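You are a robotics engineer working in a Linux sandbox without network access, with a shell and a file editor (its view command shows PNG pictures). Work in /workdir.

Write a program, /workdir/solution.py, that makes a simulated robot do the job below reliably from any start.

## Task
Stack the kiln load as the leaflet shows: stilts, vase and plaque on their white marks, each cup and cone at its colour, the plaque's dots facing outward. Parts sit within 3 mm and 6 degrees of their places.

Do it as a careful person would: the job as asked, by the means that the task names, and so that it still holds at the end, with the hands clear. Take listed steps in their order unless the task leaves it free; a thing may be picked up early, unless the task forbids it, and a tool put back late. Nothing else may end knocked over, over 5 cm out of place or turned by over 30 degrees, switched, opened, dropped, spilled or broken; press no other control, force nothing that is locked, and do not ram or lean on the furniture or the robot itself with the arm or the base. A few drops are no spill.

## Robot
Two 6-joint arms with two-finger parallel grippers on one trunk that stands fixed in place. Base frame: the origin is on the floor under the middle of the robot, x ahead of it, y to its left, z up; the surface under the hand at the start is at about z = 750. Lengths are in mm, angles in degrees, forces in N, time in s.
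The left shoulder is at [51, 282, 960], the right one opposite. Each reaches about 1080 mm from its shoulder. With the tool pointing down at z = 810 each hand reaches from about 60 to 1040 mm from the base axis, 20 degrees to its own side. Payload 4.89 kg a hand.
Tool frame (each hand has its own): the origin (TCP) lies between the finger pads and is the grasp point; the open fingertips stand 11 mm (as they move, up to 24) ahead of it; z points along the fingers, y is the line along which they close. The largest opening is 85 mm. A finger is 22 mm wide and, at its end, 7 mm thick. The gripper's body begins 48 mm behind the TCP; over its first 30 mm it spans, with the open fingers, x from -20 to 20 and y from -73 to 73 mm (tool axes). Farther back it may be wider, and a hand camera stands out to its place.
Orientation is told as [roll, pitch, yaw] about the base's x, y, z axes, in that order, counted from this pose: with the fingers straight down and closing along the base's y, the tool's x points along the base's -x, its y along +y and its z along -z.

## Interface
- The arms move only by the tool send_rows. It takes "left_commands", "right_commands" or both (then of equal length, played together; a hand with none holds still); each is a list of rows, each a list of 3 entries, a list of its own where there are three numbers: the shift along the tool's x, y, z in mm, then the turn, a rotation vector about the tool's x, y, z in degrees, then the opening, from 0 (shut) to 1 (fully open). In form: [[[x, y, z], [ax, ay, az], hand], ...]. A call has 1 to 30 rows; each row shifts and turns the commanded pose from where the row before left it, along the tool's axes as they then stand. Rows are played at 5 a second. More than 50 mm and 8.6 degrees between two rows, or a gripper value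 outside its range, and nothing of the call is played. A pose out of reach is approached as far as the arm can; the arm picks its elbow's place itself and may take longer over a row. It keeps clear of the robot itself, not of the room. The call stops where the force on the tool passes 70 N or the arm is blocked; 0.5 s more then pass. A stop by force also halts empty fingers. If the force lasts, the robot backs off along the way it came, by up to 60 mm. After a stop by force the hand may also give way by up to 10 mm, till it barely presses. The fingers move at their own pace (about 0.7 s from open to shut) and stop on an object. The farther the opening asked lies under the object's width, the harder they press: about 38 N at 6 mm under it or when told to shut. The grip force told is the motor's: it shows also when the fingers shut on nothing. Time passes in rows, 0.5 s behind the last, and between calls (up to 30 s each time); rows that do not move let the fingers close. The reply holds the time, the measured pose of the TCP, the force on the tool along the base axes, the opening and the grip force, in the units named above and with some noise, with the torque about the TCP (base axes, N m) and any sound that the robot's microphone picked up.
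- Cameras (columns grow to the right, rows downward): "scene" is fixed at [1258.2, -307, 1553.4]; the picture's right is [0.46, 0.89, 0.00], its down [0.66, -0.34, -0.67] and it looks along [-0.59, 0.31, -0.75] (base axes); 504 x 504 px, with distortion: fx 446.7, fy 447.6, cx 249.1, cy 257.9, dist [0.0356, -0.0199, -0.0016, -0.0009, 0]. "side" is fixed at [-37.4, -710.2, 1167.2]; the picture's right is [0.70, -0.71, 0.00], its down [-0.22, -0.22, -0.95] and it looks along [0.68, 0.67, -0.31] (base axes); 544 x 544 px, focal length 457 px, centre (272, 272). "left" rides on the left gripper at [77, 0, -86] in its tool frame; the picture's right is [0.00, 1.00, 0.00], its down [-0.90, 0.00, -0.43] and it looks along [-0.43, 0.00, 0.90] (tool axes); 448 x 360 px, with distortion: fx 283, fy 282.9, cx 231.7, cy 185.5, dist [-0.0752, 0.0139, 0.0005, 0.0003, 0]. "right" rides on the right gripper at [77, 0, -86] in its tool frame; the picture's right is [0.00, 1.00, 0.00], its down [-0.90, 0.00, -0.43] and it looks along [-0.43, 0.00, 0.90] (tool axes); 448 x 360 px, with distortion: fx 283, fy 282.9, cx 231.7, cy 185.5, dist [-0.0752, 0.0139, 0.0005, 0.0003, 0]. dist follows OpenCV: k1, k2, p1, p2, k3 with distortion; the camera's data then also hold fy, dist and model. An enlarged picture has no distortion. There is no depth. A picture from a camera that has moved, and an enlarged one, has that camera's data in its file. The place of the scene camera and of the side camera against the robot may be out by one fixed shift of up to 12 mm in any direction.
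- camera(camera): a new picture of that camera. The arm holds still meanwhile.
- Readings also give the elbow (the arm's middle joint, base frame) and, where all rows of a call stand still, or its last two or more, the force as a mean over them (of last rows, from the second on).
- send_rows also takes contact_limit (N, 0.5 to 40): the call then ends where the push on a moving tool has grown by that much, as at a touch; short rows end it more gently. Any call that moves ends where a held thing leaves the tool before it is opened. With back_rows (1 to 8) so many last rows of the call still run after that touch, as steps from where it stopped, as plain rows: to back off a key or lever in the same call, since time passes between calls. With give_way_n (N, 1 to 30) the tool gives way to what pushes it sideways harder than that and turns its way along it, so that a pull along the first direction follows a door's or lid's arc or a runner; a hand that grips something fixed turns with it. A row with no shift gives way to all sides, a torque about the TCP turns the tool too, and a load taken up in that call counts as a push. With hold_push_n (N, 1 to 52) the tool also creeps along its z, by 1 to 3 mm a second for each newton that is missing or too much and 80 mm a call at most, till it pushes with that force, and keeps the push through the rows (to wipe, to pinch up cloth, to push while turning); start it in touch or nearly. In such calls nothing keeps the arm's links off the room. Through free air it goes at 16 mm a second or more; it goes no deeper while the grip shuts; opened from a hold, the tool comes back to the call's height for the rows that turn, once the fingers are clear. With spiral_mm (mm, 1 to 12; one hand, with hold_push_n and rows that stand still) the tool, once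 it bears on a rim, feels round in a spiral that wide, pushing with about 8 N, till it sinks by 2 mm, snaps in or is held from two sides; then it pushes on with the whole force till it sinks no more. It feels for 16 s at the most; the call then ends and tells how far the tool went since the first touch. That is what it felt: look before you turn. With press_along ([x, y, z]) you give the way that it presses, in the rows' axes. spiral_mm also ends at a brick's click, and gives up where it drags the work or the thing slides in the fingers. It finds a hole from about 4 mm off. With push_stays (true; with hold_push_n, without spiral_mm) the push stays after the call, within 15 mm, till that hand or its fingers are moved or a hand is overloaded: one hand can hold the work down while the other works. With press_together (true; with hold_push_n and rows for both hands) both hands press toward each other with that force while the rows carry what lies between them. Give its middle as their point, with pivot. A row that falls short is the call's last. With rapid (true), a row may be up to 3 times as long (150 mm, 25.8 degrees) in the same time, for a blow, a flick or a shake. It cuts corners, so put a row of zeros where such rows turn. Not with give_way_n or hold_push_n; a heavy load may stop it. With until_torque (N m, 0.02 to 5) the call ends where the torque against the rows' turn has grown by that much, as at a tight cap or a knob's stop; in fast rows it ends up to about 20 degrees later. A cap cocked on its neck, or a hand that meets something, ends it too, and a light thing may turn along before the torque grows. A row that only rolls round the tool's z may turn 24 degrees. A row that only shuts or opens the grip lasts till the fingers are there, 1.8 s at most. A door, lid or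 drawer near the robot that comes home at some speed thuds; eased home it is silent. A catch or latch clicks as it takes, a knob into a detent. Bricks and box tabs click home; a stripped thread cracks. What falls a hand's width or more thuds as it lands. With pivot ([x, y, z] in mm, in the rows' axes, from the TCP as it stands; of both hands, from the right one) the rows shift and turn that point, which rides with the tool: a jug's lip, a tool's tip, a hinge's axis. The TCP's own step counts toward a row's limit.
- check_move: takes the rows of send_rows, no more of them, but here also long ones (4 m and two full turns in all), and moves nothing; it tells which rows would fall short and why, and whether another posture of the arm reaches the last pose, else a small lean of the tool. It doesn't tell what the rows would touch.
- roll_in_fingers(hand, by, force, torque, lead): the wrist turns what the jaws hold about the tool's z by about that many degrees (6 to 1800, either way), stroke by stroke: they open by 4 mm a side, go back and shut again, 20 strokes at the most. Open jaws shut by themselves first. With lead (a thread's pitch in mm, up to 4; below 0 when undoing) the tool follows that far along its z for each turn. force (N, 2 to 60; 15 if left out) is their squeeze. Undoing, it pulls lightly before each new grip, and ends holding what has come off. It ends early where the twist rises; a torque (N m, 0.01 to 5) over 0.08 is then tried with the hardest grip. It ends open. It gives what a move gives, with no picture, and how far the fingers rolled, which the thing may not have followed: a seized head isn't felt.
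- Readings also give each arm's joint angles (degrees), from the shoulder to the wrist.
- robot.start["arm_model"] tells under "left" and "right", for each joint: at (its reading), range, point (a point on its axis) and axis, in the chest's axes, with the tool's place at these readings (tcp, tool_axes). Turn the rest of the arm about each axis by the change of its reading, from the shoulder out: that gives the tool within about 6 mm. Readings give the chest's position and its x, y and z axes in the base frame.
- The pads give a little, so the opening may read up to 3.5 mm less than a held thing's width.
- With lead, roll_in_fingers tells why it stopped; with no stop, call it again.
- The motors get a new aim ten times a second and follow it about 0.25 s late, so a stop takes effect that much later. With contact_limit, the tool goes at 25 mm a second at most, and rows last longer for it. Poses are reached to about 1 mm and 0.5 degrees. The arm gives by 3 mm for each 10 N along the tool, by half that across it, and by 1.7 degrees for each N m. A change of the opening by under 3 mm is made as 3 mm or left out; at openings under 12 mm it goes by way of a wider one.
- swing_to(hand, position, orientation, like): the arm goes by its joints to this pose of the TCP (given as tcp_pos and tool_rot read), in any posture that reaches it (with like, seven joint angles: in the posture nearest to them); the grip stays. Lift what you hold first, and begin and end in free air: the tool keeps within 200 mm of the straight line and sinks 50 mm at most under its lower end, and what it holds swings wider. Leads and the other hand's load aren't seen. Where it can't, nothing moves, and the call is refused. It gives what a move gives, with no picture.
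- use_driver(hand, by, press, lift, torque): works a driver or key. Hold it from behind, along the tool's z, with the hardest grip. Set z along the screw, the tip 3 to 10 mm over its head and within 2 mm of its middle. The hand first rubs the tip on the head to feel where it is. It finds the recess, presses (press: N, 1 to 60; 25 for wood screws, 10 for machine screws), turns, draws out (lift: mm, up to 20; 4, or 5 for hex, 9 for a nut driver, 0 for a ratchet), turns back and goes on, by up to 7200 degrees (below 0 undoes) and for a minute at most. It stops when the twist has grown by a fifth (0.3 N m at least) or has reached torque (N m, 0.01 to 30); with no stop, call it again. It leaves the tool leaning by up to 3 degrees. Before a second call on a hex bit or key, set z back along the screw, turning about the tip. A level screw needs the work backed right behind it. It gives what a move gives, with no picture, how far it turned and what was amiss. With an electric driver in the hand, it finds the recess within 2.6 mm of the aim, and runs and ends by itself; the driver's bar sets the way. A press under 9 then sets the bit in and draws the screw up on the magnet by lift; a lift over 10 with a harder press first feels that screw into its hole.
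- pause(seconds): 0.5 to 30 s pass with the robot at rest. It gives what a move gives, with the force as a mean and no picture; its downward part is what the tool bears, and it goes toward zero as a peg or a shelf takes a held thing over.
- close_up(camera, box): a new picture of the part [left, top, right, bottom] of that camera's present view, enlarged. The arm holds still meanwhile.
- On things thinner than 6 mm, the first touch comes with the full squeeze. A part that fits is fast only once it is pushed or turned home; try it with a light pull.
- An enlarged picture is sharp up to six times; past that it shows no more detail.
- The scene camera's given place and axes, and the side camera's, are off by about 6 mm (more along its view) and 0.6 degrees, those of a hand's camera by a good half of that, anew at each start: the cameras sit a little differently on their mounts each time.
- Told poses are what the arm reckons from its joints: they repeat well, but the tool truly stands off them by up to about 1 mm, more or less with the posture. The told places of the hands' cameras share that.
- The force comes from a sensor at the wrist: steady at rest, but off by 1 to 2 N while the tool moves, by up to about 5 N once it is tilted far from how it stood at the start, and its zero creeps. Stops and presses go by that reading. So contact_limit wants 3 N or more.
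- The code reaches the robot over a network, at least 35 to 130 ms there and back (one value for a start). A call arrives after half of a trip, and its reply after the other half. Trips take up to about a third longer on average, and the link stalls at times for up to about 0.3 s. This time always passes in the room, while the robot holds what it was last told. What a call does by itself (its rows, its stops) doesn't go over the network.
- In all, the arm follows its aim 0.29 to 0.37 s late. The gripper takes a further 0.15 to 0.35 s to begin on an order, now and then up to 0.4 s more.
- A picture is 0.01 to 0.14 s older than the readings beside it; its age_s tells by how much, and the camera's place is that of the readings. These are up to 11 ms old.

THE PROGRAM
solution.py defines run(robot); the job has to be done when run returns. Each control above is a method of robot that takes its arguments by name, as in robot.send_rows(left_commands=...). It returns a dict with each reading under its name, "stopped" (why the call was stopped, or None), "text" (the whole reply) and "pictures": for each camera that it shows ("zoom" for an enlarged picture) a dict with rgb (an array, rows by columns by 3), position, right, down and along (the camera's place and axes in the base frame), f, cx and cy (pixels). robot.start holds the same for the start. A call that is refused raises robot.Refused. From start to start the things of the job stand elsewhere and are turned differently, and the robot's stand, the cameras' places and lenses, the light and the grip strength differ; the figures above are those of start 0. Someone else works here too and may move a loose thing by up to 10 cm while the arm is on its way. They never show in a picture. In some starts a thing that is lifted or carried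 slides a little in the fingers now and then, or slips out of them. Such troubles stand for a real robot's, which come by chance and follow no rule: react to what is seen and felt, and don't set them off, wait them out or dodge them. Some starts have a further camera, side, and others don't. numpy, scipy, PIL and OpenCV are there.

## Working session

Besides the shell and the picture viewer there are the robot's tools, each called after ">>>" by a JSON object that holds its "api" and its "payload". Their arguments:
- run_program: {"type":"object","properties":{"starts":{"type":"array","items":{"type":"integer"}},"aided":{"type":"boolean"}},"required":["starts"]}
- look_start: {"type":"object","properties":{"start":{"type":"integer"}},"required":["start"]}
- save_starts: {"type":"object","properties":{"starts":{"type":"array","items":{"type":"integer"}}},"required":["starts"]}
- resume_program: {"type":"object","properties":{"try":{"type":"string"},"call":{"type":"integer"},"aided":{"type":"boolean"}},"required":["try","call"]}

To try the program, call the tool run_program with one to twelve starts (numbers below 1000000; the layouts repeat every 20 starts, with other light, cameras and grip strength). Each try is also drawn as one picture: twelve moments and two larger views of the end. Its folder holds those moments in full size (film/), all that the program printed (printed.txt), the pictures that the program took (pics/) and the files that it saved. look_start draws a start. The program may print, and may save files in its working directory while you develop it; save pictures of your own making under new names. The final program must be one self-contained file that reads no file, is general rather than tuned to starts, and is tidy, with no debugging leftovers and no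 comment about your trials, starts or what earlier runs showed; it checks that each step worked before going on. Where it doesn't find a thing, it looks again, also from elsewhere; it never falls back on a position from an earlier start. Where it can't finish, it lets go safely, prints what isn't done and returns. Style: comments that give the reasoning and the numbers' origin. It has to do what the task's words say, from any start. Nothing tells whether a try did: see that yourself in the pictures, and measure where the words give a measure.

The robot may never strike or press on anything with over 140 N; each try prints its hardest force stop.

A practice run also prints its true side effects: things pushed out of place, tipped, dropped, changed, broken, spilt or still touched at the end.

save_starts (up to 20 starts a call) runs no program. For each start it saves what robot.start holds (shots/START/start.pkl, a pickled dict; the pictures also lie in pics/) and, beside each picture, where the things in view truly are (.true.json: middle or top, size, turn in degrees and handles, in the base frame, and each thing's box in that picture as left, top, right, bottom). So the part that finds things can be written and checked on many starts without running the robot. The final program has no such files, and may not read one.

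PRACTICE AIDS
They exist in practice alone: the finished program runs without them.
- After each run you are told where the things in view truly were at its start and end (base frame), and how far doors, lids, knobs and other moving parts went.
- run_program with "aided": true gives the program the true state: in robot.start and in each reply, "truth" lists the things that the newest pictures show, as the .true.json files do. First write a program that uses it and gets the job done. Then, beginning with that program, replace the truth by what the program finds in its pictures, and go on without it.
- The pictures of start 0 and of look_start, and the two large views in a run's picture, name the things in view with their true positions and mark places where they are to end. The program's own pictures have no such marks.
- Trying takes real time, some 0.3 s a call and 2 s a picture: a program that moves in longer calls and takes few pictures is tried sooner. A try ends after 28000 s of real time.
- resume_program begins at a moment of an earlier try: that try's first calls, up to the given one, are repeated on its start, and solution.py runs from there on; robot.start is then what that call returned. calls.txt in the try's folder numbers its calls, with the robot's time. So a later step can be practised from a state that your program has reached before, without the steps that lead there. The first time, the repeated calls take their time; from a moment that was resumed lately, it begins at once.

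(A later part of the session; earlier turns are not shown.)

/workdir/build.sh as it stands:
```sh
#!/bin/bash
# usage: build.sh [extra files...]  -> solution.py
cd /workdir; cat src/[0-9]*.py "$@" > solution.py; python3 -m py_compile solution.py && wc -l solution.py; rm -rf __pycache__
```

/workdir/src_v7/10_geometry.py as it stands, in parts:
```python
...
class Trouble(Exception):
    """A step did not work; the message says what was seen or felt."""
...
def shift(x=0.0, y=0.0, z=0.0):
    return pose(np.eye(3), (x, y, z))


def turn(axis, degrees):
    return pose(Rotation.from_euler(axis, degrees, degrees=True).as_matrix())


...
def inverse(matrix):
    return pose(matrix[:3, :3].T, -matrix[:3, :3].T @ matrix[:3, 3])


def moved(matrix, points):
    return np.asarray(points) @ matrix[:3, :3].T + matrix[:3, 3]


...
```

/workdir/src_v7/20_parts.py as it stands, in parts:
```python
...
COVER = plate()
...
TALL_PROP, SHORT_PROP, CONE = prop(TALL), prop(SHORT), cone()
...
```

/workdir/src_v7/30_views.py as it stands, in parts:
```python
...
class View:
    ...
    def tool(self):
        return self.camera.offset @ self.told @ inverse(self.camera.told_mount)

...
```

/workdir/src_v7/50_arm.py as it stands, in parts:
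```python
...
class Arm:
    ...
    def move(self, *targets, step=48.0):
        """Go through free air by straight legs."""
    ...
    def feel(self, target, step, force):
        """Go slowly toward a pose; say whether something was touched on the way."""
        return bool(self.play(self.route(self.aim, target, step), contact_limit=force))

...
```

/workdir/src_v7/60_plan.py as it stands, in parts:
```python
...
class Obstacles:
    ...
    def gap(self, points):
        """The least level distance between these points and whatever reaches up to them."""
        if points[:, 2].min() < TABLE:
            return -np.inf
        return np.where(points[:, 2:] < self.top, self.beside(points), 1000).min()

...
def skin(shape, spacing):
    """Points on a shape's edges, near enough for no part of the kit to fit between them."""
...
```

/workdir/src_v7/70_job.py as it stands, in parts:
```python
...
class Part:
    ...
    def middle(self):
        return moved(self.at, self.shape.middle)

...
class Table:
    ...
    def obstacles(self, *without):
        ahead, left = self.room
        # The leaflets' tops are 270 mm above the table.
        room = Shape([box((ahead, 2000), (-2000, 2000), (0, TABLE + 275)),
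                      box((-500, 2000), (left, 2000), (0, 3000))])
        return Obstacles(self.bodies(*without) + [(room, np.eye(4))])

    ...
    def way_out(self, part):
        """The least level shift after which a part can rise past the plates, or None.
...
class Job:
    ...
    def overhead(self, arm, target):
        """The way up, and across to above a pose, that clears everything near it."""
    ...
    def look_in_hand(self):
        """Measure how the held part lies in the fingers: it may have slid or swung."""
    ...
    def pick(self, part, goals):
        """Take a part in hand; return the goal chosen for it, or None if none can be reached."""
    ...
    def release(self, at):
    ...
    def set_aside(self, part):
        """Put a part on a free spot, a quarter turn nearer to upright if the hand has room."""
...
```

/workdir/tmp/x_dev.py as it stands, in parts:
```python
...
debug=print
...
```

>>> {"api": "run_program", "payload": {"starts": [136,140,141,142,143,144,145,146], "aided": true}}

```text
start 136: the program ran to its end; ended at 928 s after 488 calls; force stops 0; side effects: none; picture: runs/031_start136/film.png
truly, at the start (base frame, mm): tall kiln prop middle [667.0, 359.0, 801.0], turned 86.0 degrees; tall kiln prop middle [608.0, 160.0, 801.0], turned 13.0 degrees; tall kiln prop middle [828.0, 312.0, 801.0], turned -119.0 degrees; short kiln prop middle [550.0, -72.0, 793.0], turned 83.0 degrees; short kiln prop middle [941.0, -48.0, 793.0], turned -125.0 degrees; short kiln prop middle [627.0, -25.0, 793.0], turned -115.0 degrees; kiln stilt middle [824.0, 140.0, 759.0], turned 90.0 degrees; unfired pink cup middle [604.0, 430.0, 773.0], turned -136.0 degrees; kiln stilt middle [732.0, 165.0, 759.0], turned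 120.0 degrees; unfired blue cup middle [724.0, 345.0, 773.0], turned 179.0 degrees; kiln shelf middle [936.0, 258.0, 776.0], turned -91.0 degrees; kiln cover middle [905.0, -235.0, 776.0], turned -90.0 degrees; unfired green vase middle [637.0, -413.0, 776.0], turned 93.0 degrees; cone plaque middle [683.0, -173.0, 758.0], turned -56.0 degrees; yellow witness cone middle [803.0, -336.0, 777.0], turned -111.0 degrees; pink witness cone middle [787.0, -194.0, 781.0], turned -94.0 degrees
truly, at the end (base frame, mm): tall kiln prop middle [750.0, -80.0, 820.0], turned 101.0 degrees; tall kiln prop middle [852.0, 0.0, 820.0], turned -9.0 degrees; tall kiln prop middle [751.0, 80.0, 820.0], turned -134.0 degrees; short kiln prop middle [751.0, -80.0, 907.0], turned 113.0 degrees; short kiln prop middle [852.0, 0.0, 907.0], turned -65.0 degrees; short kiln prop middle [751.0, 80.0, 907.0], turned -146.0 degrees; kiln stilt middle [800.0, 42.0, 779.0], turned 30.0 degrees; unfired pink cup middle [801.0, 43.0, 811.0], turned 179.0 degrees; kiln stilt middle [800.0, -43.0, 779.0], turned 150.0 degrees; unfired blue cup middle [801.0, -43.0, 811.0], turned 150.0 degrees; kiln shelf middle [801.0, 0.0, 859.0], turned -90.0 degrees; kiln cover middle [800.0, 0.0, 938.0], turned -90.0 degrees; unfired green vase middle [832.0, 68.0, 890.0], turned 138.0 degrees; cone plaque middle [754.0, 0.0, 872.0], turned -90.0 degrees; yellow witness cone middle [754.0, 30.0, 897.0], turned -90.0 degrees; pink witness cone middle [751.0, -2.0, 897.0], turned 150.0 degrees
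placed 17

start 140: the program ran to its end; ended at 789 s after 402 calls; force stops 0; side effects: none; picture: runs/031_start140/film.png
truly, at the start (base frame, mm): tall kiln prop middle [533.0, 204.0, 801.0], turned -91.0 degrees; tall kiln prop middle [499.0, -78.0, 801.0], turned -7.0 degrees; tall kiln prop middle [574.0, 331.0, 801.0], turned 33.0 degrees; short kiln prop middle [841.0, 11.0, 793.0], turned 65.0 degrees; short kiln prop middle [518.0, -183.0, 793.0], turned -19.0 degrees; short kiln prop middle [480.0, -22.0, 793.0], turned 107.0 degrees; kiln stilt middle [543.0, 67.0, 759.0], turned 21.0 degrees; unfired pink cup middle [592.0, 403.0, 773.0], turned 108.0 degrees; kiln stilt middle [645.0, 233.0, 759.0], turned 106.0 degrees; unfired blue cup middle [759.0, 401.0, 773.0], turned -38.0 degrees; kiln shelf middle [810.0, 231.0, 776.0], turned -96.0 degrees; kiln cover middle [828.0, -263.0, 776.0], turned -87.0 degrees; unfired green vase middle [486.0, -255.0, 776.0], turned -177.0 degrees; cone plaque middle [652.0, -164.0, 758.0], turned -121.0 degrees; yellow witness cone middle [542.0, -332.0, 777.0], turned -129.0 degrees; pink witness cone middle [685.0, -273.0, 781.0], turned -88.0 degrees
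truly, at the end (base frame, mm): tall kiln prop middle [651.0, 80.0, 820.0], turned -106.0 degrees; tall kiln prop middle [752.0, -1.0, 820.0], turned 24.0 degrees; tall kiln prop middle [650.0, -81.0, 820.0], turned 48.0 degrees; short kiln prop middle [752.0, 0.0, 907.0], turned 50.0 degrees; short kiln prop middle [651.0, -80.0, 907.0], turned 10.0 degrees; short kiln prop middle [650.0, 80.0, 907.0], turned 91.0 degrees; kiln stilt middle [700.0, 43.0, 779.0], turned 30.0 degrees; unfired pink cup middle [700.0, 43.0, 811.0], turned 62.0 degrees; kiln stilt middle [700.0, -43.0, 779.0], turned 151.0 degrees; unfired blue cup middle [700.0, -43.0, 811.0], turned -68.0 degrees; kiln shelf middle [701.0, 0.0, 859.0], turned -90.0 degrees; kiln cover middle [700.0, -1.0, 938.0], turned -90.0 degrees; unfired green vase middle [732.0, 68.0, 890.0], turned -87.0 degrees; cone plaque middle [654.0, -1.0, 872.0], turned -90.0 degrees; yellow witness cone middle [655.0, 29.0, 897.0], turned -91.0 degrees; pink witness cone middle [651.0, 1.0, 897.0], turned 30.0 degrees
placed 17

start 141: the program ran to its end; ended at 768 s after 409 calls; force stops 0; side effects: none; picture: runs/031_start141/film.png
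truly, at the start (base frame, mm): tall kiln prop middle [548.0, 297.0, 801.0], turned -35.0 degrees; tall kiln prop middle [524.0, 409.0, 801.0], turned -30.0 degrees; tall kiln prop middle [333.0, 435.0, 801.0], turned -167.0 degrees; short kiln prop middle [470.0, -332.0, 793.0], turned -2.0 degrees; short kiln prop middle [458.0, -97.0, 793.0], turned 42.0 degrees; short kiln prop middle [426.0, 64.0, 793.0], turned -54.0 degrees; kiln stilt middle [669.0, 258.0, 759.0], turned -140.0 degrees; unfired pink cup middle [437.0, 460.0, 773.0], turned 16.0 degrees; kiln stilt middle [491.0, 213.0, 759.0], turned 68.0 degrees; unfired blue cup middle [740.0, 540.0, 773.0], turned -11.0 degrees; kiln shelf middle [773.0, 329.0, 776.0], turned -88.0 degrees; kiln cover middle [740.0, -141.0, 776.0], turned -86.0 degrees; unfired green vase middle [650.0, -370.0, 776.0], turned 71.0 degrees; cone plaque middle [523.0, -73.0, 758.0], turned -71.0 degrees; yellow witness cone middle [726.0, -345.0, 777.0], turned 170.0 degrees; pink witness cone middle [600.0, -166.0, 781.0], turned -74.0 degrees
truly, at the end (base frame, mm): tall kiln prop middle [702.0, 101.0, 820.0], turned -35.0 degrees; tall kiln prop middle [600.0, 179.0, 820.0], turned -60.0 degrees; tall kiln prop middle [600.0, 20.0, 820.0], turned 178.0 degrees; short kiln prop middle [601.0, 20.0, 907.0], turned 38.0 degrees; short kiln prop middle [600.0, 180.0, 907.0], turned 73.0 degrees; short kiln prop middle [702.0, 100.0, 907.0], turned -38.0 degrees; kiln stilt middle [650.0, 143.0, 779.0], turned -90.0 degrees; unfired pink cup middle [650.0, 142.0, 811.0], turned -15.0 degrees; kiln stilt middle [651.0, 57.0, 779.0], turned 31.0 degrees; unfired blue cup middle [650.0, 57.0, 811.0], turned -46.0 degrees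; kiln shelf middle [650.0, 100.0, 859.0], turned -90.0 degrees; kiln cover middle [650.0, 100.0, 938.0], turned -90.0 degrees; unfired green vase middle [682.0, 168.0, 890.0], turned 115.0 degrees; cone plaque middle [604.0, 100.0, 872.0], turned -90.0 degrees; yellow witness cone middle [605.0, 130.0, 897.0], turned -89.0 degrees; pink witness cone middle [604.0, 101.0, 897.0], turned -90.0 degrees
placed 17

start 142: the program ran to its end; ended at 802 s after 443 calls; force stops 0; side effects: none; picture: runs/031_start142/film.png
truly, at the start (base frame, mm): tall kiln prop middle [569.0, 116.0, 801.0], turned 17.0 degrees; tall kiln prop middle [515.0, -98.0, 801.0], turned -136.0 degrees; tall kiln prop middle [569.0, 171.0, 801.0], turned -147.0 degrees; short kiln prop middle [592.0, -370.0, 793.0], turned 161.0 degrees; short kiln prop middle [536.0, -253.0, 793.0], turned 126.0 degrees; short kiln prop middle [863.0, -407.0, 793.0], turned 68.0 degrees; kiln stilt middle [661.0, 197.0, 759.0], turned -53.0 degrees; unfired pink cup middle [465.0, 290.0, 773.0], turned 156.0 degrees; kiln stilt middle [631.0, 327.0, 759.0], turned -76.0 degrees; unfired blue cup middle [639.0, 411.0, 773.0], turned -180.0 degrees; kiln shelf middle [829.0, 274.0, 776.0], turned -95.0 degrees; kiln cover middle [816.0, -236.0, 776.0], turned -89.0 degrees; unfired green vase middle [497.0, -334.0, 776.0], turned -64.0 degrees; cone plaque middle [650.0, -173.0, 758.0], turned -90.0 degrees; yellow witness cone middle [736.0, -413.0, 777.0], turned -133.0 degrees; pink witness cone middle [584.0, -315.0, 777.0], turned -118.0 degrees
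truly, at the end (base frame, mm): tall kiln prop middle [752.0, -1.0, 820.0], turned 78.0 degrees; tall kiln prop middle [650.0, -80.0, 820.0], turned -135.0 degrees; tall kiln prop middle [650.0, 80.0, 820.0], turned -162.0 degrees; short kiln prop middle [650.0, 80.0, 907.0], turned -154.0 degrees; short kiln prop middle [752.0, -1.0, 907.0], turned 140.0 degrees; short kiln prop middle [650.0, -80.0, 907.0], turned 113.0 degrees; kiln stilt middle [700.0, 42.0, 779.0], turned -90.0 degrees; unfired pink cup middle [700.0, 43.0, 811.0], turned 141.0 degrees; kiln stilt middle [700.0, -43.0, 779.0], turned -90.0 degrees; unfired blue cup middle [701.0, -43.0, 811.0], turned 165.0 degrees; kiln shelf middle [700.0, 0.0, 859.0], turned -90.0 degrees; kiln cover middle [700.0, 0.0, 938.0], turned -90.0 degrees; unfired green vase middle [733.0, 68.0, 890.0], turned -35.0 degrees; cone plaque middle [654.0, 1.0, 872.0], turned -91.0 degrees; yellow witness cone middle [654.0, 31.0, 897.0], turned -91.0 degrees; pink witness cone middle [651.0, 3.0, 897.0], turned 30.0 degrees
placed 17

start 143: the program ran to its end; ended at 807 s after 441 calls; force stops 0; side effects: none; picture: runs/031_start143/film.png
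truly, at the start (base frame, mm): tall kiln prop middle [593.0, -125.0, 801.0], turned -42.0 degrees; tall kiln prop middle [907.0, 90.0, 801.0], turned 47.0 degrees; tall kiln prop middle [674.0, 159.0, 801.0], turned -119.0 degrees; short kiln prop middle [653.0, -2.0, 793.0], turned -146.0 degrees; short kiln prop middle [972.0, -409.0, 793.0], turned -64.0 degrees; short kiln prop middle [792.0, -449.0, 793.0], turned 134.0 degrees; kiln stilt middle [754.0, 163.0, 759.0], turned 92.0 degrees; unfired pink cup middle [536.0, 262.0, 773.0], turned -18.0 degrees; kiln stilt middle [772.0, 236.0, 759.0], turned 10.0 degrees; unfired blue cup middle [704.0, 309.0, 773.0], turned -168.0 degrees; kiln shelf middle [914.0, 255.0, 776.0], turned -76.0 degrees; kiln cover middle [918.0, -236.0, 776.0], turned -86.0 degrees; unfired green vase middle [527.0, -274.0, 776.0], turned 9.0 degrees; cone plaque middle [765.0, -191.0, 758.0], turned 75.0 degrees; yellow witness cone middle [655.0, -413.0, 777.0], turned -130.0 degrees; pink witness cone middle [694.0, -139.0, 777.0], turned -9.0 degrees
truly, at the end (base frame, mm): tall kiln prop middle [751.0, -79.0, 820.0], turned -42.0 degrees; tall kiln prop middle [852.0, -1.0, 820.0], turned 62.0 degrees; tall kiln prop middle [750.0, 80.0, 820.0], turned -117.0 degrees; short kiln prop middle [853.0, 0.0, 907.0], turned -161.0 degrees; short kiln prop middle [751.0, -80.0, 907.0], turned -19.0 degrees; short kiln prop middle [750.0, 79.0, 907.0], turned -152.0 degrees; kiln stilt middle [800.0, 43.0, 779.0], turned 30.0 degrees; unfired pink cup middle [800.0, 43.0, 811.0], turned -33.0 degrees; kiln stilt middle [800.0, -44.0, 779.0], turned 30.0 degrees; unfired blue cup middle [800.0, -43.0, 811.0], turned 162.0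 degrees; kiln shelf middle [801.0, 0.0, 859.0], turned -90.0 degrees; kiln cover middle [800.0, 0.0, 938.0], turned -90.0 degrees; unfired green vase middle [833.0, 68.0, 890.0], turned 39.0 degrees; cone plaque middle [755.0, 0.0, 872.0], turned -90.0 degrees; yellow witness cone middle [755.0, 30.0, 897.0], turned -90.0 degrees; pink witness cone middle [752.0, 2.0, 897.0], turned 30.0 degrees
placed 17

start 144: the program ran to its end; ended at 1091 s after 550 calls; force stops 0; side effects: none; picture: runs/031_start144/film.png
truly, at the start (base frame, mm): tall kiln prop middle [756.0, -78.0, 801.0], turned 163.0 degrees; tall kiln prop middle [404.0, 146.0, 801.0], turned 180.0 degrees; tall kiln prop middle [455.0, 108.0, 801.0], turned 119.0 degrees; short kiln prop middle [557.0, -162.0, 793.0], turned 56.0 degrees; short kiln prop middle [534.0, 0.0, 793.0], turned 82.0 degrees; short kiln prop middle [402.0, 15.0, 793.0], turned 33.0 degrees; kiln stilt middle [620.0, 176.0, 759.0], turned 141.0 degrees; unfired pink cup middle [462.0, 336.0, 773.0], turned -52.0 degrees; kiln stilt middle [547.0, 217.0, 759.0], turned -179.0 degrees; unfired blue cup middle [640.0, 404.0, 773.0], turned 107.0 degrees; kiln shelf middle [780.0, 260.0, 776.0], turned -91.0 degrees; kiln cover middle [759.0, -277.0, 776.0], turned -93.0 degrees; unfired green vase middle [466.0, -396.0, 776.0], turned -138.0 degrees; cone plaque middle [640.0, -205.0, 758.0], turned -105.0 degrees; yellow witness cone middle [530.0, -450.0, 777.0], turned 69.0 degrees; pink witness cone middle [567.0, -313.0, 781.0], turned -89.0 degrees
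truly, at the end (base frame, mm): tall kiln prop middle [702.0, 0.0, 820.0], turned 148.0 degrees; tall kiln prop middle [600.0, -79.0, 820.0], turned 150.0 degrees; tall kiln prop middle [601.0, 80.0, 820.0], turned 119.0 degrees; short kiln prop middle [600.0, -80.0, 907.0], turned 83.0 degrees; short kiln prop middle [702.0, 0.0, 907.0], turned 67.0 degrees; short kiln prop middle [601.0, 80.0, 907.0], turned 18.0 degrees; kiln stilt middle [650.0, 43.0, 779.0], turned 150.0 degrees; unfired pink cup middle [650.0, 43.0, 811.0], turned -67.0 degrees; kiln stilt middle [650.0, -42.0, 779.0], turned 150.0 degrees; unfired blue cup middle [650.0, -43.0, 811.0], turned 91.0 degrees; kiln shelf middle [650.0, 0.0, 859.0], turned -90.0 degrees; kiln cover middle [651.0, 0.0, 938.0], turned -90.0 degrees; unfired green vase middle [682.0, 68.0, 890.0], turned -93.0 degrees; cone plaque middle [604.0, -1.0, 872.0], turned -89.0 degrees; yellow witness cone middle [600.0, 28.0, 897.0], turned 150.0 degrees; pink witness cone middle [605.0, -1.0, 897.0], turned -89.0 degrees
placed 17

start 145: the program ran to its end; ended at 927 s after 508 calls; force stops 0; side effects: none; picture: runs/031_start145/film.png
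truly, at the start (base frame, mm): tall kiln prop middle [538.0, -83.0, 801.0], turned -144.0 degrees; tall kiln prop middle [739.0, 485.0, 801.0], turned 7.0 degrees; tall kiln prop middle [542.0, 99.0, 801.0], turned -4.0 degrees; short kiln prop middle [474.0, 123.0, 793.0], turned -95.0 degrees; short kiln prop middle [715.0, -299.0, 793.0], turned -2.0 degrees; short kiln prop middle [345.0, -7.0, 793.0], turned -2.0 degrees; kiln stilt middle [455.0, 201.0, 759.0], turned -156.0 degrees; unfired pink cup middle [492.0, 342.0, 773.0], turned 152.0 degrees; kiln stilt middle [610.0, 408.0, 759.0], turned 58.0 degrees; unfired blue cup middle [508.0, 502.0, 773.0], turned 42.0 degrees; kiln shelf middle [765.0, 329.0, 776.0], turned -89.0 degrees; kiln cover middle [770.0, -141.0, 776.0], turned -95.0 degrees; unfired green vase middle [539.0, -252.0, 776.0], turned -90.0 degrees; cone plaque middle [632.0, -107.0, 758.0], turned -107.0 degrees; yellow witness cone middle [586.0, -341.0, 777.0], turned -129.0 degrees; pink witness cone middle [465.0, -56.0, 777.0], turned -146.0 degrees
truly, at the end (base frame, mm): tall kiln prop middle [601.0, 180.0, 820.0], turned -130.0 degrees; tall kiln prop middle [601.0, 20.0, 820.0], turned 18.0 degrees; tall kiln prop middle [702.0, 100.0, 820.0], turned 11.0 degrees; short kiln prop middle [703.0, 100.0, 907.0], turned -94.0 degrees; short kiln prop middle [601.0, 20.0, 907.0], turned 43.0 degrees; short kiln prop middle [601.0, 180.0, 907.0], turned 26.0 degrees; kiln stilt middle [650.0, 142.0, 779.0], turned 150.0 degrees; unfired pink cup middle [650.0, 143.0, 811.0], turned 137.0 degrees; kiln stilt middle [650.0, 57.0, 779.0], turned 30.0 degrees; unfired blue cup middle [650.0, 57.0, 811.0], turned 12.0 degrees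; kiln shelf middle [651.0, 100.0, 859.0], turned -90.0 degrees; kiln cover middle [651.0, 100.0, 938.0], turned -90.0 degrees; unfired green vase middle [682.0, 168.0, 890.0], turned -60.0 degrees; cone plaque middle [606.0, 100.0, 872.0], turned -90.0 degrees; yellow witness cone middle [606.0, 130.0, 897.0], turned -89.0 degrees; pink witness cone middle [606.0, 100.0, 897.0], turned -90.0 degrees
placed 17

start 146: the program ran to its end; ended at 844 s after 438 calls; force stops 0; side effects: none; picture: runs/031_start146/film.png
truly, at the start (base frame, mm): tall kiln prop middle [844.0, -33.0, 801.0], turned -55.0 degrees; tall kiln prop middle [439.0, 155.0, 801.0], turned -119.0 degrees; tall kiln prop middle [574.0, -163.0, 801.0], turned -103.0 degrees; short kiln prop middle [499.0, -17.0, 793.0], turned 120.0 degrees; short kiln prop middle [487.0, -322.0, 793.0], turned 175.0 degrees; short kiln prop middle [497.0, -127.0, 793.0], turned 12.0 degrees; kiln stilt middle [662.0, 154.0, 759.0], turned 106.0 degrees; unfired pink cup middle [493.0, 413.0, 773.0], turned -6.0 degrees; kiln stilt middle [548.0, 112.0, 759.0], turned 61.0 degrees; unfired blue cup middle [715.0, 416.0, 773.0], turned -3.0 degrees; kiln shelf middle [836.0, 261.0, 776.0], turned -92.0 degrees; kiln cover middle [806.0, -219.0, 776.0], turned -90.0 degrees; unfired green vase middle [746.0, -442.0, 776.0], turned -66.0 degrees; cone plaque middle [668.0, -163.0, 758.0], turned -84.0 degrees; yellow witness cone middle [739.0, -378.0, 777.0], turned -6.0 degrees; pink witness cone middle [623.0, -271.0, 777.0], turned -84.0 degrees
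truly, at the end (base frame, mm): tall kiln prop middle [752.0, -1.0, 820.0], turned -70.0 degrees; tall kiln prop middle [650.0, 79.0, 820.0], turned -119.0 degrees; tall kiln prop middle [650.0, -81.0, 820.0], turned -102.0 degrees; short kiln prop middle [752.0, 0.0, 907.0], turned 135.0 degrees; short kiln prop middle [650.0, -80.0, 907.0], turned -139.0 degrees; short kiln prop middle [651.0, 80.0, 907.0], turned 57.0 degrees; kiln stilt middle [700.0, 43.0, 779.0], turned 30.0 degrees; unfired pink cup middle [700.0, 43.0, 811.0], turned -36.0 degrees; kiln stilt middle [700.0, -43.0, 779.0], turned 30.0 degrees; unfired blue cup middle [700.0, -43.0, 811.0], turned -3.0 degrees; kiln shelf middle [700.0, 0.0, 859.0], turned -90.0 degrees; kiln cover middle [700.0, 0.0, 938.0], turned -90.0 degrees; unfired green vase middle [732.0, 68.0, 890.0], turned 9.0 degrees; cone plaque middle [654.0, 0.0, 872.0], turned -89.0 degrees; yellow witness cone middle [651.0, 32.0, 897.0], turned 30.0 degrees; pink witness cone middle [651.0, 2.0, 897.0], turned 31.0 degrees
placed 17
```

```bash
cd /workdir; python3 tmp/sum.py 031 | cut -c1-220
```

```text
== 031_start136 [488 928] cpu 104.757481145 worst tall 1.1mm, tall 0deg OK
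   blue cup | [120 223] in hand q=0.93 rival 0.93 open 48.5 change [0.1 0.1 3.1 0.5 0.6 0. ]
   tall prop | [144 272] REPLY send_rows stopped in row 6 (left hand): the held thing left the tool; the commanded pose is now the measured one {"left joints allow a
   tall prop | [144 272] TROUBLE Looking again, because the left arm was stopped: stopped in row 6 (left hand): the held thing left the tool; the commanded pose is n
   tall prop | [183 341] NOTE studied tall prop q=0.83 like 0.64 middle [608.7 169.8 800.3] lean 0
   tall prop | [225 425] gripped q=0.54 opening 28.1 force [ 0.2 -1.3 0.5] moved [0. 0.6 0. 0. 0. 0. ]
   plaque | [287 548] measured plaque q=0.13 moved [ 0.3 -7.7 0. 0. 0. 176. ]
   plaque | [287 548] TROUBLE Looking again, because the plaque is not where it was.
   plaque | [325 616] NOTE studied plaque q=0.87 like 0.85 middle [644. -92.3 758.1] lean 180
== 031_start140 [402 789] cpu 68.642324891 worst yellow 1.2mm, stilt 1deg OK
   tall prop | [147 304] gripped q=0.53 opening 28.1 force [-0.1 -1. 1.5] moved [0.3 0.7 0. 0. 0. 0. ]
== 031_start141 [409 768] cpu 70.979802444 worst tall 1.1mm, stilt 1deg OK
   yellow cone | [282 528] down touched True off [ 0.4 0.4 -2.1 -0.1 0.2 -0.2] force [0.6 0.2 1. ]
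== 031_start142 [443 802] cpu 72.705906912 worst tall 1.1mm, plaque 1deg OK
   shelf | [206 383] in hand q=0.89 rival 0.89 open 22.8 change [-0.2 0.1 5.3 -0.1 -1.8 -0.2]
   pink cone | [303 557] rests off 2.8 spin 0.8 [ 0.8 -2.6]
   green cone | [343 625] inspected plaque q=0.90 off 2.0 spin 0.8 [ 0.7 -1.9]
== 031_start143 [441 807] cpu 74.019393034 worst tall 1.5mm, tall 0deg OK
   tall prop | [164 305] in hand q=0.86 rival 0.87 open 27.5 change [ 0. -0.1 3.4 -0.1 0.5 0. ]
   vase | [231 440] NOTE rival [ 1.6 0. -0.7 0. -0.1 0. ]
   yellow cone | [282 525] rests off 2.9 spin 1.9 [-2.9 -0.2]
   green cone | [339 620] inspected plaque q=0.85 off 2.1 spin 2.7 [-0.9 -1.9]
== 031_start144 [550 1091] cpu 108.73793879 worst pink wit 1.2mm, plaque 1deg OK
   plaque | [243 486] measured plaque q=0.02 moved [ 4.4 2.2 0. 0. 0. 178.1]
   plaque | [243 486] TROUBLE Looking again, because the plaque is not where it was.
   plaque | [281 559] NOTE studied plaque q=0.95 like 0.93 middle [ 581.9 -228.2 758.1] lean 180
   short prop | [406 811] REPLY send_rows stopped in row 6 (right hand): the held thing left the tool; the commanded pose is now the measured one {"right joints allow
   short prop | [406 811] TROUBLE Looking again, because the right arm was stopped: stopped in row 6 (right hand): the held thing left the tool; the commanded pose is
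   short prop | [445 880] NOTE studied short prop q=0.81 like 0.95 middle [ 596.4 -204.5 764.3] lean 90
   short prop | [451 896] NOTE sets aside short prop to [480. 0. 750.] lean 0
   short prop | [452 898] REPLY send_rows stopped in row 5 (right hand): the held thing left the tool; the commanded pose is now the measured one {"right joints allow
   short prop | [452 898] TROUBLE Looking again, because the right arm was stopped: stopped in row 5 (right hand): the held thing left the tool; the commanded pose is
   short prop | [491 965] NOTE studied short prop q=0.83 like 0.95 middle [ 599.9 -203.7 764.2] lean 90
   short prop | [497 981] NOTE sets aside short prop to [480. 0. 750.] lean 0
== 031_start145 [508 927] cpu 92.370864099 worst plaque 2.0mm, yellow 1deg OK
   tall prop | [162 295] gripped q=0.42 opening 28.0 force [-0.9 -0.8 0.7] moved [0.6 0. 0. 0. 0. 0. ]
   tall prop | [180 325] REPLY send_rows stopped in row 5 (left hand): the held thing left the tool; the commanded pose is now the measured one {"left joints allow a
   tall prop | [180 325] TROUBLE Looking again, because the left arm was stopped: stopped in row 5 (left hand): the held thing left the tool; the commanded pose is n
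   tall prop | [219 392] NOTE studied tall prop q=0.88 like 0.88 middle [802.1 511.2 764.2] lean 90
   tall prop | [225 409] NOTE sets aside tall prop to [456.1 45.4 764. ] lean 90
   tall prop | [240 442] NOTE studied tall prop q=0.80 like 0.90 middle [500. 19.6 763.8] lean 90
   tall prop | [247 463] NOTE sets aside tall prop to [500. 20. 750.] lean 0
   yellow cone | [366 670] rests off 1.8 spin 2.6 [-1.7 -0.3]
   short prop | [458 839] in hand q=0.88 rival 0.88 open 27.6 change [-0. -0. 4. 0.1 -0.3 -0. ]
== 031_start146 [438 844] cpu 73.13972914200001 worst tall 1.1mm, plaque 1deg OK
   tall prop | [164 322] gripped q=0.45 opening 27.7 force [ 0.1 -0.6 0.9] moved [ 0.3 -0.1 0. 0. 0. 0. ]
   plaque | [249 498] NOTE sets aside green cone to [401.2 18. 750. ] lean 0
   plaque | [279 551] rests off 2.1 spin 0.4 [2.1 0.2]
```

```bash
cd /workdir && cat tmp/x_drop.py tmp/x_dev.py; cat tmp/sum.py
```

```text
# dev only: drops some parts on purpose, to exercise the recovery
SALT=1; NDROP=3; KINDS=['stilt','cup','tall','shelf','vase','plaque','cone','short','cover']
_lower=Job.lower
def lower(self,goal,place=None):
    arm,part,grasp,held=self.hold
    if not hasattr(self,'drops'):
        self.rng=np.random.default_rng([SALT,*np.abs(np.round(arm.robot.start['left_tcp_pos'])).astype(int)])
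        self.drops=list(self.rng.choice(KINDS,NDROP,replace=False)); self.skip={k:self.rng.integers(3 if k in('tall','short','cone') else 2 if k in('cup','stilt') else 1) for k in self.drops}
        debug('NOTE drop list',*self.drops)
    kind=next((k for k in self.drops if k in part.name),None)
    if kind and place and self.skip[kind]: self.skip[kind]-=1
    elif kind and place:
        self.drops.remove(kind); poses=[arm.aim]
        for t in self.overhead(arm,shift(z=place.depth+18)@goal@inverse(held)): poses+=arm.route(poses[-1],t,48)
        poses=poses[1:27]; k=int(self.rng.integers(2,len(poses))); poses=poses[:k+3]; rows=[]
        poses+=[poses[-1]]*(k+4-len(poses))
        for i,t in enumerate(poses):
            st=untwist(inverse(arm.aim)@t).tolist(); rows.append([st[:3],st[3:],0 if i<k else (grasp.width+(19 if part.shape in PLATES else 8))/85]); arm.aim=t
        debug(f'NOTE DROP {part.name} at row {k} of {len(poses)}',poses[min(k+1,len(poses)-1)][:3,3])
        arm.read(arm.robot.send_rows(**{f'{arm.side}_commands':rows})); arm.aim=arm.tool
        arm.set_grip(0)
        raise Trouble('dropped on purpose')
    _lower(self,goal,place)
Job.lower=lower

# ---- dev logging ----
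import pickle, time, sys, traceback, builtins
LOG=[]; SEEN_T={}; STATE=dict(truth=[],clock=0,n=0)
_out=open('log.txt','w')
def print(*a):
    builtins.print(f"[{STATE['n']} {STATE['clock']:.0f}]",*a,file=_out,flush=True)
debug=print
class Spy:
    def __init__(s,r): s._r=r; s.start=r.start; s.Refused=r.Refused; STATE['truth']=r.start.get('truth',[])
    def __getattr__(s,n):
        f=getattr(s._r,n)
        def g(**k):
            rep=f(**k); STATE['n']+=1; STATE['clock']=rep.get('clock',STATE['clock'])
            if 'truth' in rep:
                STATE['truth']=rep['truth']
                for t in rep['truth']:
                    old=SEEN_T.setdefault(t['name'],[]); c=np.array(t['centre'])
                    if not any(np.linalg.norm(c-o['centre'])<2.5 and abs(t.get('tilt',0)-o.get('tilt',0))<2 for o in old):
                        if STATE['n']>30: print('      TRUE',t['name'],t['centre'],'yaw',t.get('yaw'),'tilt',t.get('tilt'))
                        old.append(t)
            if rep.get('stopped') and 'contact_limit' not in k or 'sound' in rep['text'].lower() or 'spiral_mm' in k:
                print('      REPLY',n,rep.get('stopped'),{a:b for a,b in rep.items() if not a.startswith(('left_','right_','chest','pict','truth','text','clock','stopped'))},rep['text'][:200].replace('\n',' | '))
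            elif rep.get('stopped') and 'as much as was asked' not in rep['stopped']: print('      stop:',rep['stopped'])
            return rep
        return g
_look=Arm.look
def look(self,points=None):
    v=_look(self,points)
    LOG.append(dict(tag=sys._getframe(1).f_code.co_name,n=STATE['n'],side=self.side,rgb=np.uint8(v.rgb),f=v.f,c=v.centre,told=v.told,tool=v.tool,opening=self.opening,mount=self.mount,wood=self.wood,truth=STATE['truth'],fits=[]))
    v.log=LOG[-1]
    return v
Arm.look=look
_fit=fit
NAMES={v:k for k,v in list(globals().items()) if isinstance(v,Shape)}
def fit(views,shape,guess,play,others=(),frame=None,**k):
    r=_fit(views,shape,guess,play,others,frame,**k)
    if len(views)==1 and sys._getframe(1).f_code.co_name not in('calibrate',):
        views[0].log['fits'].append(dict(shape=NAMES.get(shape),guess=np.reshape(guess,(-1,4,4))[0],play=play,frame=frame,at=r[0],q=r[1],others=[(NAMES.get(s),a) for s,a in others]))
    return r
KEYS=[('stilt','stilt'),('tall','tall'),('short','short'),('cup','cup'),('cone','witness'),('vase','vase'),('plaque','plaque'),('shelf','shelf'),('cover','cover')]
def run(robot):
    np.set_printoptions(precision=1,suppress=True,linewidth=200)
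    job=Job(Spy(robot)); t0=time.process_time()
    try: job.run()
    except Exception:
        print(traceback.format_exc()); builtins.print('CRASH',traceback.format_exc()[-300:])
    finally:
        for e in LOG:
            a=job.arms[e['side']=='right']; e['mount']=a.mount; e['offset']=a.offset; e['told_mount']=a.told_mount; e['wood']=a.wood
        pickle.dump(LOG,open('log.pkl','wb')); pickle.dump(STATE['truth'],open('end.pkl','wb'))
        print('cpu',time.process_time()-t0)
        builtins.print('placed',17-len(job.table.loose()))
# usage: sum.py runno : summary of logs + true end errors
import sys,glob,pickle,re,numpy as np
def check(T):
    tall=[t for t in T if t['name'].startswith('tall')]
    best=None
    for sx in (650,700,750,800):
        for sy in (0,100):
            G={'tall':[(0,52,820.5),(-80,-50,820.5),(80,-50,820.5)],'short':[(0,52,907),(-80,-50,907),(80,-50,907)],'stilt':[(-43,0,779),(43,0,779)],'pink cup':[(-43,0,811)],'blue cup':[(43,0,811)],'shelf':[(0,0,859.5)],'cover':[(0,0,938.5)],'vase':[(-68,32,890)],'plaque':[(0,-46,872)],'yellow':[(-30,-48,897)],'pink wit':[(0,-48,897)]}
            out=[]
            for t in T:
                k=[k for k in G if k in t['name']][0]; c=np.array(t['centre'])
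                if 'wit' in t['name']:
                    a=np.radians(t['yaw']+90); c=c-2.33*np.array([np.cos(a),np.sin(a),0])
                e=min(np.linalg.norm(c-(sx+y,sy-x,z)) for x,y,z in G[k])
                per={'stilt':120,'yellow':120,'pink wit':120,'shelf':360,'cover':360,'plaque':360}.get(k)
                a=abs((t['yaw']+90+per/2)%per-per/2) if per else 0
                out.append((e,max(a,t['tilt']),k))
            s=sum(min(o[0],30) for o in out)
            if best is None or s<best[0]: best=s,out
    out=best[1]; w=max(out); v=max(out,key=lambda o:o[1])
    bad=[f"{k}:{e:.0f}mm/{a:.0f}" for e,a,k in out if e>3 or a>6]
    return f"worst {w[2]} {w[0]:.1f}mm, {v[2]} {v[1]:.0f}deg "+('OK' if not bad else f'BAD({len(bad)}) '+' '.join(bad[:5]))
for d in sorted(glob.glob(f'/workdir/runs/{sys.argv[1]}_start*'),key=lambda d:int(d.split('start')[-1])):
    L=open(d+'/log.txt').read().splitlines()
    try: T=pickle.load(open(d+'/end.pkl','rb'))
    except Exception: T=[]
    print('==',d.split('/')[-1],L[-1],check(T) if T else '')
    name=''
    for i,l in enumerate(L):
        m=re.match(r'\[\d+ \d+\] (stilt|\w+ cup|\w+ prop|shelf|vase|plaque|\w+ cone|cover)$',l)
        if m: name=m.group(1)
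        show=any(k in l for k in ('TROUBLE','REPLY','stop:','Error','STILL','NOTE'))
        v=re.search(r'\[([-\d\. e]+)\]',l.split(']',1)[-1]) if ('in hand' in l or 'down t' in l) else None
        if v:
            v=np.abs(np.array(v.group(1).split(),float))
            if 'in hand' in l and (v[:3].max()>2.6 or v[3:].max()>3.5): show=True
            if 'down t' in l and (v[2]>2 or v[:2].max()>1.5 or v[3:5].max()>3): show=True
        q=re.search(r'q=([\d\.]+)',l)
        if q and float(q.group(1))<0.55: show=True
        o=re.search(r'(rests|inspected.*) off ([\d\.]+) spin ([\d\.]+)',l)
        if o and (float(o.group(2))>1.7 or float(o.group(3))>3.5): show=True
        if show: print('  ',name,'|',re.sub(' +',' ',l)[:int(sys.argv[2]) if len(sys.argv)>2 else 150])
```

```bash
cd /workdir && cat > tmp/x_way.py <<'EOF'

# dev only: lays a short prop with its spigot under the cover, and sets the cover aside
_stack=Job.stack
def stack(self):
    table=self.table
    if not hasattr(self,'staged'):
        self.staged=True
        cover=next(p for p in table.parts if p.shape is COVER)
        done=False
        for part in [p for p in table.parts if p.shape is SHORT_PROP]:
            goals=[]
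            for x in (-30,0,30):
              for sy in (1,-1):
                # axis along the cover's y, spigot toward it, 12 mm short of the edge
                at=cover.at@shift(x,sy*(70+12+86.4),-22+14)@turn('x',90*sy)
                goals+=[at@turn('z',s) for s in range(0,360,30)] if table.obstacles(part).gap(moved(shift(z=2)@at,skin(SHORT_PROP,6)))>5 else []
            for sx in (1,-1):
                at=cover.at@shift(sx*(100+12+86.4),0,-22+14)@turn('y',-90*sx)
                goals+=[at@turn('z',s) for s in range(0,360,30)] if table.obstacles(part).gap(moved(shift(z=2)@at,skin(SHORT_PROP,6)))>5 else []
            goal=self.pick(part,goals) if goals else None
            if goal is None: continue
            arm=self.hold.arm
            arm.move(*self.overhead(arm,shift(z=18)@goal@inverse(self.hold.at)))
            self.look_in_hand()
            arm.feel(shift(z=0.8)@goal@inverse(self.hold.at),3,5)
            arm.feel(shift(*goal[:3,2]*24)@arm.aim,3,6)
            arm.feel(shift(z=-5)@arm.aim,1.5,4)
            self.release(arm.tool@self.hold.at)
            debug('NOTE staged',part.middle(),table.way_out(part))
            self.set_aside(part); done=True
            break
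        debug('NOTE staged prop',done)
        debug('NOTE staged cover',self.set_aside(cover))
        raise Trouble('staged')
    _stack(self)
Job.stack=stack
EOF
./build.sh tmp/x_way.py tmp/x_dev.py
```

```text
2109 solution.py
```

>>> {"api": "run_program", "payload": {"starts": [136,143], "aided": true}}

```text
start 136: the program ran to its end; ended at 904 s after 486 calls; force stops 0; side effects: none; picture: runs/032_start136/film.png
truly, at the start (base frame, mm): tall kiln prop middle [667.0, 359.0, 801.0], turned 86.0 degrees; tall kiln prop middle [608.0, 160.0, 801.0], turned 13.0 degrees; tall kiln prop middle [828.0, 312.0, 801.0], turned -119.0 degrees; short kiln prop middle [550.0, -72.0, 793.0], turned 83.0 degrees; short kiln prop middle [941.0, -48.0, 793.0], turned -125.0 degrees; short kiln prop middle [627.0, -25.0, 793.0], turned -115.0 degrees; kiln stilt middle [824.0, 140.0, 759.0], turned 90.0 degrees; unfired pink cup middle [604.0, 430.0, 773.0], turned -136.0 degrees; kiln stilt middle [732.0, 165.0, 759.0], turned 120.0 degrees; unfired blue cup middle [724.0, 345.0, 773.0], turned 179.0 degrees; kiln shelf middle [936.0, 258.0, 776.0], turned -91.0 degrees; kiln cover middle [905.0, -235.0, 776.0], turned -90.0 degrees; unfired green vase middle [637.0, -413.0, 776.0], turned 93.0 degrees; cone plaque middle [683.0, -173.0, 758.0], turned -56.0 degrees; yellow witness cone middle [803.0, -336.0, 777.0], turned -111.0 degrees; pink witness cone middle [787.0, -194.0, 781.0], turned -94.0 degrees
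truly, at the end (base frame, mm): tall kiln prop middle [751.0, -80.0, 820.0], turned 101.0 degrees; tall kiln prop middle [852.0, -1.0, 820.0], turned 30.0 degrees; tall kiln prop middle [750.0, 80.0, 820.0], turned -134.0 degrees; short kiln prop middle [750.0, 80.0, 907.0], turned 68.0 degrees; short kiln prop middle [852.0, 0.0, 907.0], turned -65.0 degrees; short kiln prop middle [750.0, -80.0, 907.0], turned -34.0 degrees; kiln stilt middle [800.0, 43.0, 779.0], turned 30.0 degrees; unfired pink cup middle [800.0, 42.0, 811.0], turned -179.0 degrees; kiln stilt middle [801.0, -43.0, 779.0], turned 150.0 degrees; unfired blue cup middle [800.0, -43.0, 811.0], turned 150.0 degrees; kiln shelf middle [800.0, 0.0, 859.0], turned -90.0 degrees; kiln cover middle [800.0, 0.0, 938.0], turned -90.0 degrees; unfired green vase middle [833.0, 68.0, 890.0], turned 137.0 degrees; cone plaque middle [754.0, 0.0, 872.0], turned -90.0 degrees; yellow witness cone middle [754.0, 30.0, 897.0], turned -90.0 degrees; pink witness cone middle [751.0, -1.0, 897.0], turned 150.0 degrees
placed 17

start 143: the program ran to its end; ended at 1143 s after 598 calls; force stops 0; side effects: none; picture: runs/032_start143/film.png
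truly, at the start (base frame, mm): tall kiln prop middle [593.0, -125.0, 801.0], turned -42.0 degrees; tall kiln prop middle [907.0, 90.0, 801.0], turned 47.0 degrees; tall kiln prop middle [674.0, 159.0, 801.0], turned -119.0 degrees; short kiln prop middle [653.0, -2.0, 793.0], turned -146.0 degrees; short kiln prop middle [972.0, -409.0, 793.0], turned -64.0 degrees; short kiln prop middle [792.0, -449.0, 793.0], turned 134.0 degrees; kiln stilt middle [754.0, 163.0, 759.0], turned 92.0 degrees; unfired pink cup middle [536.0, 262.0, 773.0], turned -18.0 degrees; kiln stilt middle [772.0, 236.0, 759.0], turned 10.0 degrees; unfired blue cup middle [704.0, 309.0, 773.0], turned -168.0 degrees; kiln shelf middle [914.0, 255.0, 776.0], turned -76.0 degrees; kiln cover middle [918.0, -236.0, 776.0], turned -86.0 degrees; unfired green vase middle [527.0, -274.0, 776.0], turned 9.0 degrees; cone plaque middle [765.0, -191.0, 758.0], turned 75.0 degrees; yellow witness cone middle [655.0, -413.0, 777.0], turned -130.0 degrees; pink witness cone middle [694.0, -139.0, 777.0], turned -9.0 degrees
truly, at the end (base frame, mm): tall kiln prop middle [750.0, -79.0, 820.0], turned -42.0 degrees; tall kiln prop middle [853.0, 0.0, 820.0], turned 62.0 degrees; tall kiln prop middle [750.0, 80.0, 820.0], turned -149.0 degrees; short kiln prop middle [852.0, 0.0, 907.0], turned 64.0 degrees; short kiln prop middle [750.0, -80.0, 907.0], turned -19.0 degrees; short kiln prop middle [751.0, 80.0, 907.0], turned -152.0 degrees; kiln stilt middle [800.0, 43.0, 779.0], turned 30.0 degrees; unfired pink cup middle [800.0, 43.0, 811.0], turned -39.0 degrees; kiln stilt middle [800.0, -43.0, 779.0], turned 30.0 degrees; unfired blue cup middle [801.0, -43.0, 811.0], turned 162.0 degrees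; kiln shelf middle [801.0, 0.0, 859.0], turned -90.0 degrees; kiln cover middle [800.0, -1.0, 938.0], turned -90.0 degrees; unfired green vase middle [833.0, 68.0, 890.0], turned 39.0 degrees; cone plaque middle [755.0, 0.0, 872.0], turned -90.0 degrees; yellow witness cone middle [755.0, 30.0, 897.0], turned -91.0 degrees; pink witness cone middle [752.0, 1.0, 897.0], turned 31.0 degrees
placed 17
```

```bash
cd /workdir; python3 tmp/sum.py 032 | cut -c1-220; grep -n -A14 "sets aside" runs/032_start143/log.txt | cut -c1-170 | head -70
```

```text
== 032_start136 [486 904] cpu 89.553168174 worst tall 1.1mm, tall 0deg OK
    | [73 163] NOTE studied short prop q=0.89 like 0.82 middle [ 902.9 -366.1 763.6] lean 91
    | [73 163] NOTE staged [ 902.9 -366.1 764.6] [-15. -26. 0.]
    | [80 182] NOTE drawn out by [-15. -26. 0.]
    | [80 182] NOTE sets aside short prop to [ 560. -200. 750.] lean 0
    | [82 188] in hand q=0.68 rival 0.87 open 27.1 change [ 0. 0.1 4.7 -0.5 0.3 -0. ]
    | [82 188] NOTE rival [ 0.8 -0.2 5. -0.1 1.1 -0. ]
    | [90 201] NOTE staged prop True
    | [96 210] NOTE sets aside cover to [ 420. -260. 750.] lean 0
    | [107 230] NOTE staged cover True
    | [107 230] TROUBLE Looking again, because staged.
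   pink cup | [186 361] in hand q=0.80 rival 0.91 open 49.2 change [ 0.1 0.1 21.8 -0.4 0.2 0. ]
   pink cup | [188 365] NOTE rival [-0.8 0.1 0.6 0.1 -0.2 0. ]
   blue cup | [204 390] in hand q=0.92 rival 0.93 open 48.5 change [0. 0. 4.2 0. 0. 0. ]
   vase | [314 604] NOTE rival [ 1.1 0. 1.5 0.6 0. -0. ]
   green cone | [392 728] in hand q=0.88 rival 0.96 open 13.9 change [-0. 0.3 -4.4 0.2 -2.6 -0.7]
== 032_start143 [598 1143] cpu 114.395012656 worst pink wit 1.6mm, yellow 1deg OK
    | [73 165] NOTE studied short prop q=0.85 like 0.81 middle [ 925.7 -367.3 763.8] lean 91
    | [73 165] NOTE staged [ 925.7 -367.3 764.6] [-15. -26. 0.]
    | [80 184] NOTE drawn out by [-15. -26. 0.]
    | [80 184] NOTE sets aside short prop to [480. -80. 750.] lean 0
    | [82 190] in hand q=0.58 rival 0.84 open 27.5 change [-0. 0.1 6. -0.8 -0.2 -0. ]
    | [82 190] NOTE rival [ 1.5 -0.3 6.5 -0.3 1.1 -0. ]
    | [84 197] in hand q=0.84 rival 0.84 open 27.5 change [-0. 0. 3.9 0. 0.1 0. ]
    | [90 205] NOTE staged prop True
    | [96 216] NOTE sets aside cover to [580. 20. 750.] lean 0
    | [107 236] NOTE staged cover True
    | [107 236] TROUBLE Looking again, because staged.
   stilt | [163 321] in hand q=0.83 rival 0.86 open 47.3 change [ 0. 0. 3. -0.1 -0.6 -2. ]
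   tall prop | [246 475] REPLY send_rows stopped in row 6 (left hand): the held thing left the tool; the commanded pose is now the measured one {"left joints allow a
   tall prop | [246 475] TROUBLE Looking again, because the left arm was stopped: stopped in row 6 (left hand): the held thing left the tool; the commanded pose is n
   tall prop | [284 538] NOTE studied short prop q=0.90 like 0.97 middle [ 971.6 -408.9 792.7] lean 0
   tall prop | [291 563] NOTE studied tall prop q=0.85 like 0.81 middle [673.8 159.3 800.1] lean 0
   tall prop | [298 580] REPLY send_rows stopped in row 5 (left hand): the held thing left the tool; the commanded pose is now the measured one {"left joints allow a
   tall prop | [298 580] TROUBLE Looking again, because the left arm was stopped: stopped in row 5 (left hand): the held thing left the tool; the commanded pose is n
   tall prop | [337 649] NOTE studied tall prop q=0.83 like 0.73 middle [656.7 119.7 763.8] lean 91
   tall prop | [344 672] NOTE sets aside tall prop to [400. 0. 750.] lean 0
   tall prop | [346 677] NOTE rival [ 0.7 0.1 -0. -0. 0.8 -0. ]
40:[80 184] NOTE sets aside short prop to [480. -80. 750.] lean 0
41-[81 190]       TRUE short kiln prop [480.0, -80.0, 931.0] yaw 63.0 tilt 1
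42-[82 190]    in hand q=0.58 rival 0.84 open 27.5 change [-0.   0.1  6.  -0.8 -0.2 -0. ]
43-[82 190] NOTE rival [ 1.5 -0.3  6.5 -0.3  1.1 -0. ]
44-[83 197]       TRUE short kiln prop [481.0, -80.0, 807.0] yaw 64.0 tilt 0
45-[84 197]    in hand q=0.84 rival 0.84 open 27.5 change [-0.   0.   3.9  0.   0.1  0. ]
46-[85 199]       TRUE short kiln prop [480.0, -80.0, 798.0] yaw 64.0 tilt 0
47-[86 201]       TRUE short kiln prop [480.0, -80.0, 793.0] yaw 64.0 tilt 0
48-[86 201]    down touched True off [-0.4 -0.3  0.1  0.  -0.1  0. ] force [ 2.1  1.5 -0.2]
49-[90 205]    measured short prop q=0.85 moved [-0.6  0.1  0.   0.   0.   0. ]
50-[90 205] NOTE staged prop True
51-[90 205]    plan right cost 8.5 lean 0 to 0 open 43
52-[92 211]    measured cover q=0.94 moved [-0.9  1.   0.   0.   0.  -0. ]
53-[96 216]    gripped q=0.90 opening 22.8 force [-0.1 -1.   1. ] moved [-0.2  0.2  0.  -0.   0.   0. ]
54-[96 216] 
55:[96 216] NOTE sets aside cover to [580.  20. 750.] lean 0
56-[97 220]       TRUE kiln cover [581.0, 21.0, 890.0] yaw -60.0 tilt 0
57-[98 220]    in hand q=0.91 rival 0.95 open 22.8 change [ 0.  -0.   0.2 -0.   0.3 -0. ]
58-[99 226]       TRUE kiln cover [579.0, 21.0, 772.0] yaw -60.0 tilt 0
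59-[100 226]    in hand q=0.92 rival 0.93 open 22.8 change [-0.   0.1 -0.   0.  -0.3  0. ]
60-[101 229]       TRUE kiln cover [581.0, 21.0, 759.0] yaw -60.0 tilt 0
61-[102 231]       TRUE kiln cover [581.0, 20.0, 755.0] yaw -60.0 tilt 0
62-[103 231]    in hand q=0.90 rival 0.91 open 22.8 change [ 0.  -0.1 -0.   0.   0.2 -0. ]
63-[103 231]    down touched True off [ 0.2  0.2  0.1 -0.1  0.   0.1] force [ 0.3 -0.2 -2.8]
64-[107 236]    measured cover q=0.89 moved [0.1 0.6 0.  0.  0.  0.1]
65-[107 236] NOTE staged cover True
66-[107 236] 
67-[107 236] TROUBLE Looking again, because staged.
68-[133 274]       confirm stilt 0.76
69-[133 274]       confirm stilt 0.73
--
224:[344 672] NOTE sets aside tall prop to [400.   0. 750.] lean 0
225-[345 677]       TRUE tall kiln prop [399.0, 2.0, 853.0] yaw -164.0 tilt 1
226-[346 677]    in hand q=0.66 rival 0.81 open 27.5 change [-0.   0.3 -0.1 -0.2  0.2 -0. ]
227-[346 677] NOTE rival [ 0.7  0.1 -0.  -0.   0.8 -0. ]
228-[347 680]       TRUE tall kiln prop [400.0, -1.0, 818.0] yaw -164.0 tilt 0
229-[348 680]    in hand q=0.81 rival 0.81 open 27.5 change [ 0.  0.  0.  0. -0.  0.]
230-[349 682]       TRUE tall kiln prop [401.0, 0.0, 805.0] yaw -164.0 tilt 0
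231-[350 684]       TRUE tall kiln prop [401.0, 0.0, 801.0] yaw -164.0 tilt 0
232-[350 684]    down touched True off [ 0.4 -0.5  0.6 -0.1 -0.1  0.2] force [ 1.9  1.7 -0.1]
233-[354 689]    measured tall prop q=0.86 moved [0.3 0.5 0.  0.  0.  0. ]
234-[354 689]    plan left cost 0.3 lean 0 to 0 open 44
235-[357 698]    measured tall prop q=0.91 moved [-0.2  0.   0.   0.   0.   0. ]
236-[361 705]    gripped q=0.80 opening 27.9 force [ 0.3 -0.3  0.6] moved [-0.2 -0.1  0.   0.   0.   0. ]
237-[361 705] 
238-[362 709]       TRUE tall kiln prop [751.0, 81.0, 920.0] yaw -149.0 tilt 0
```

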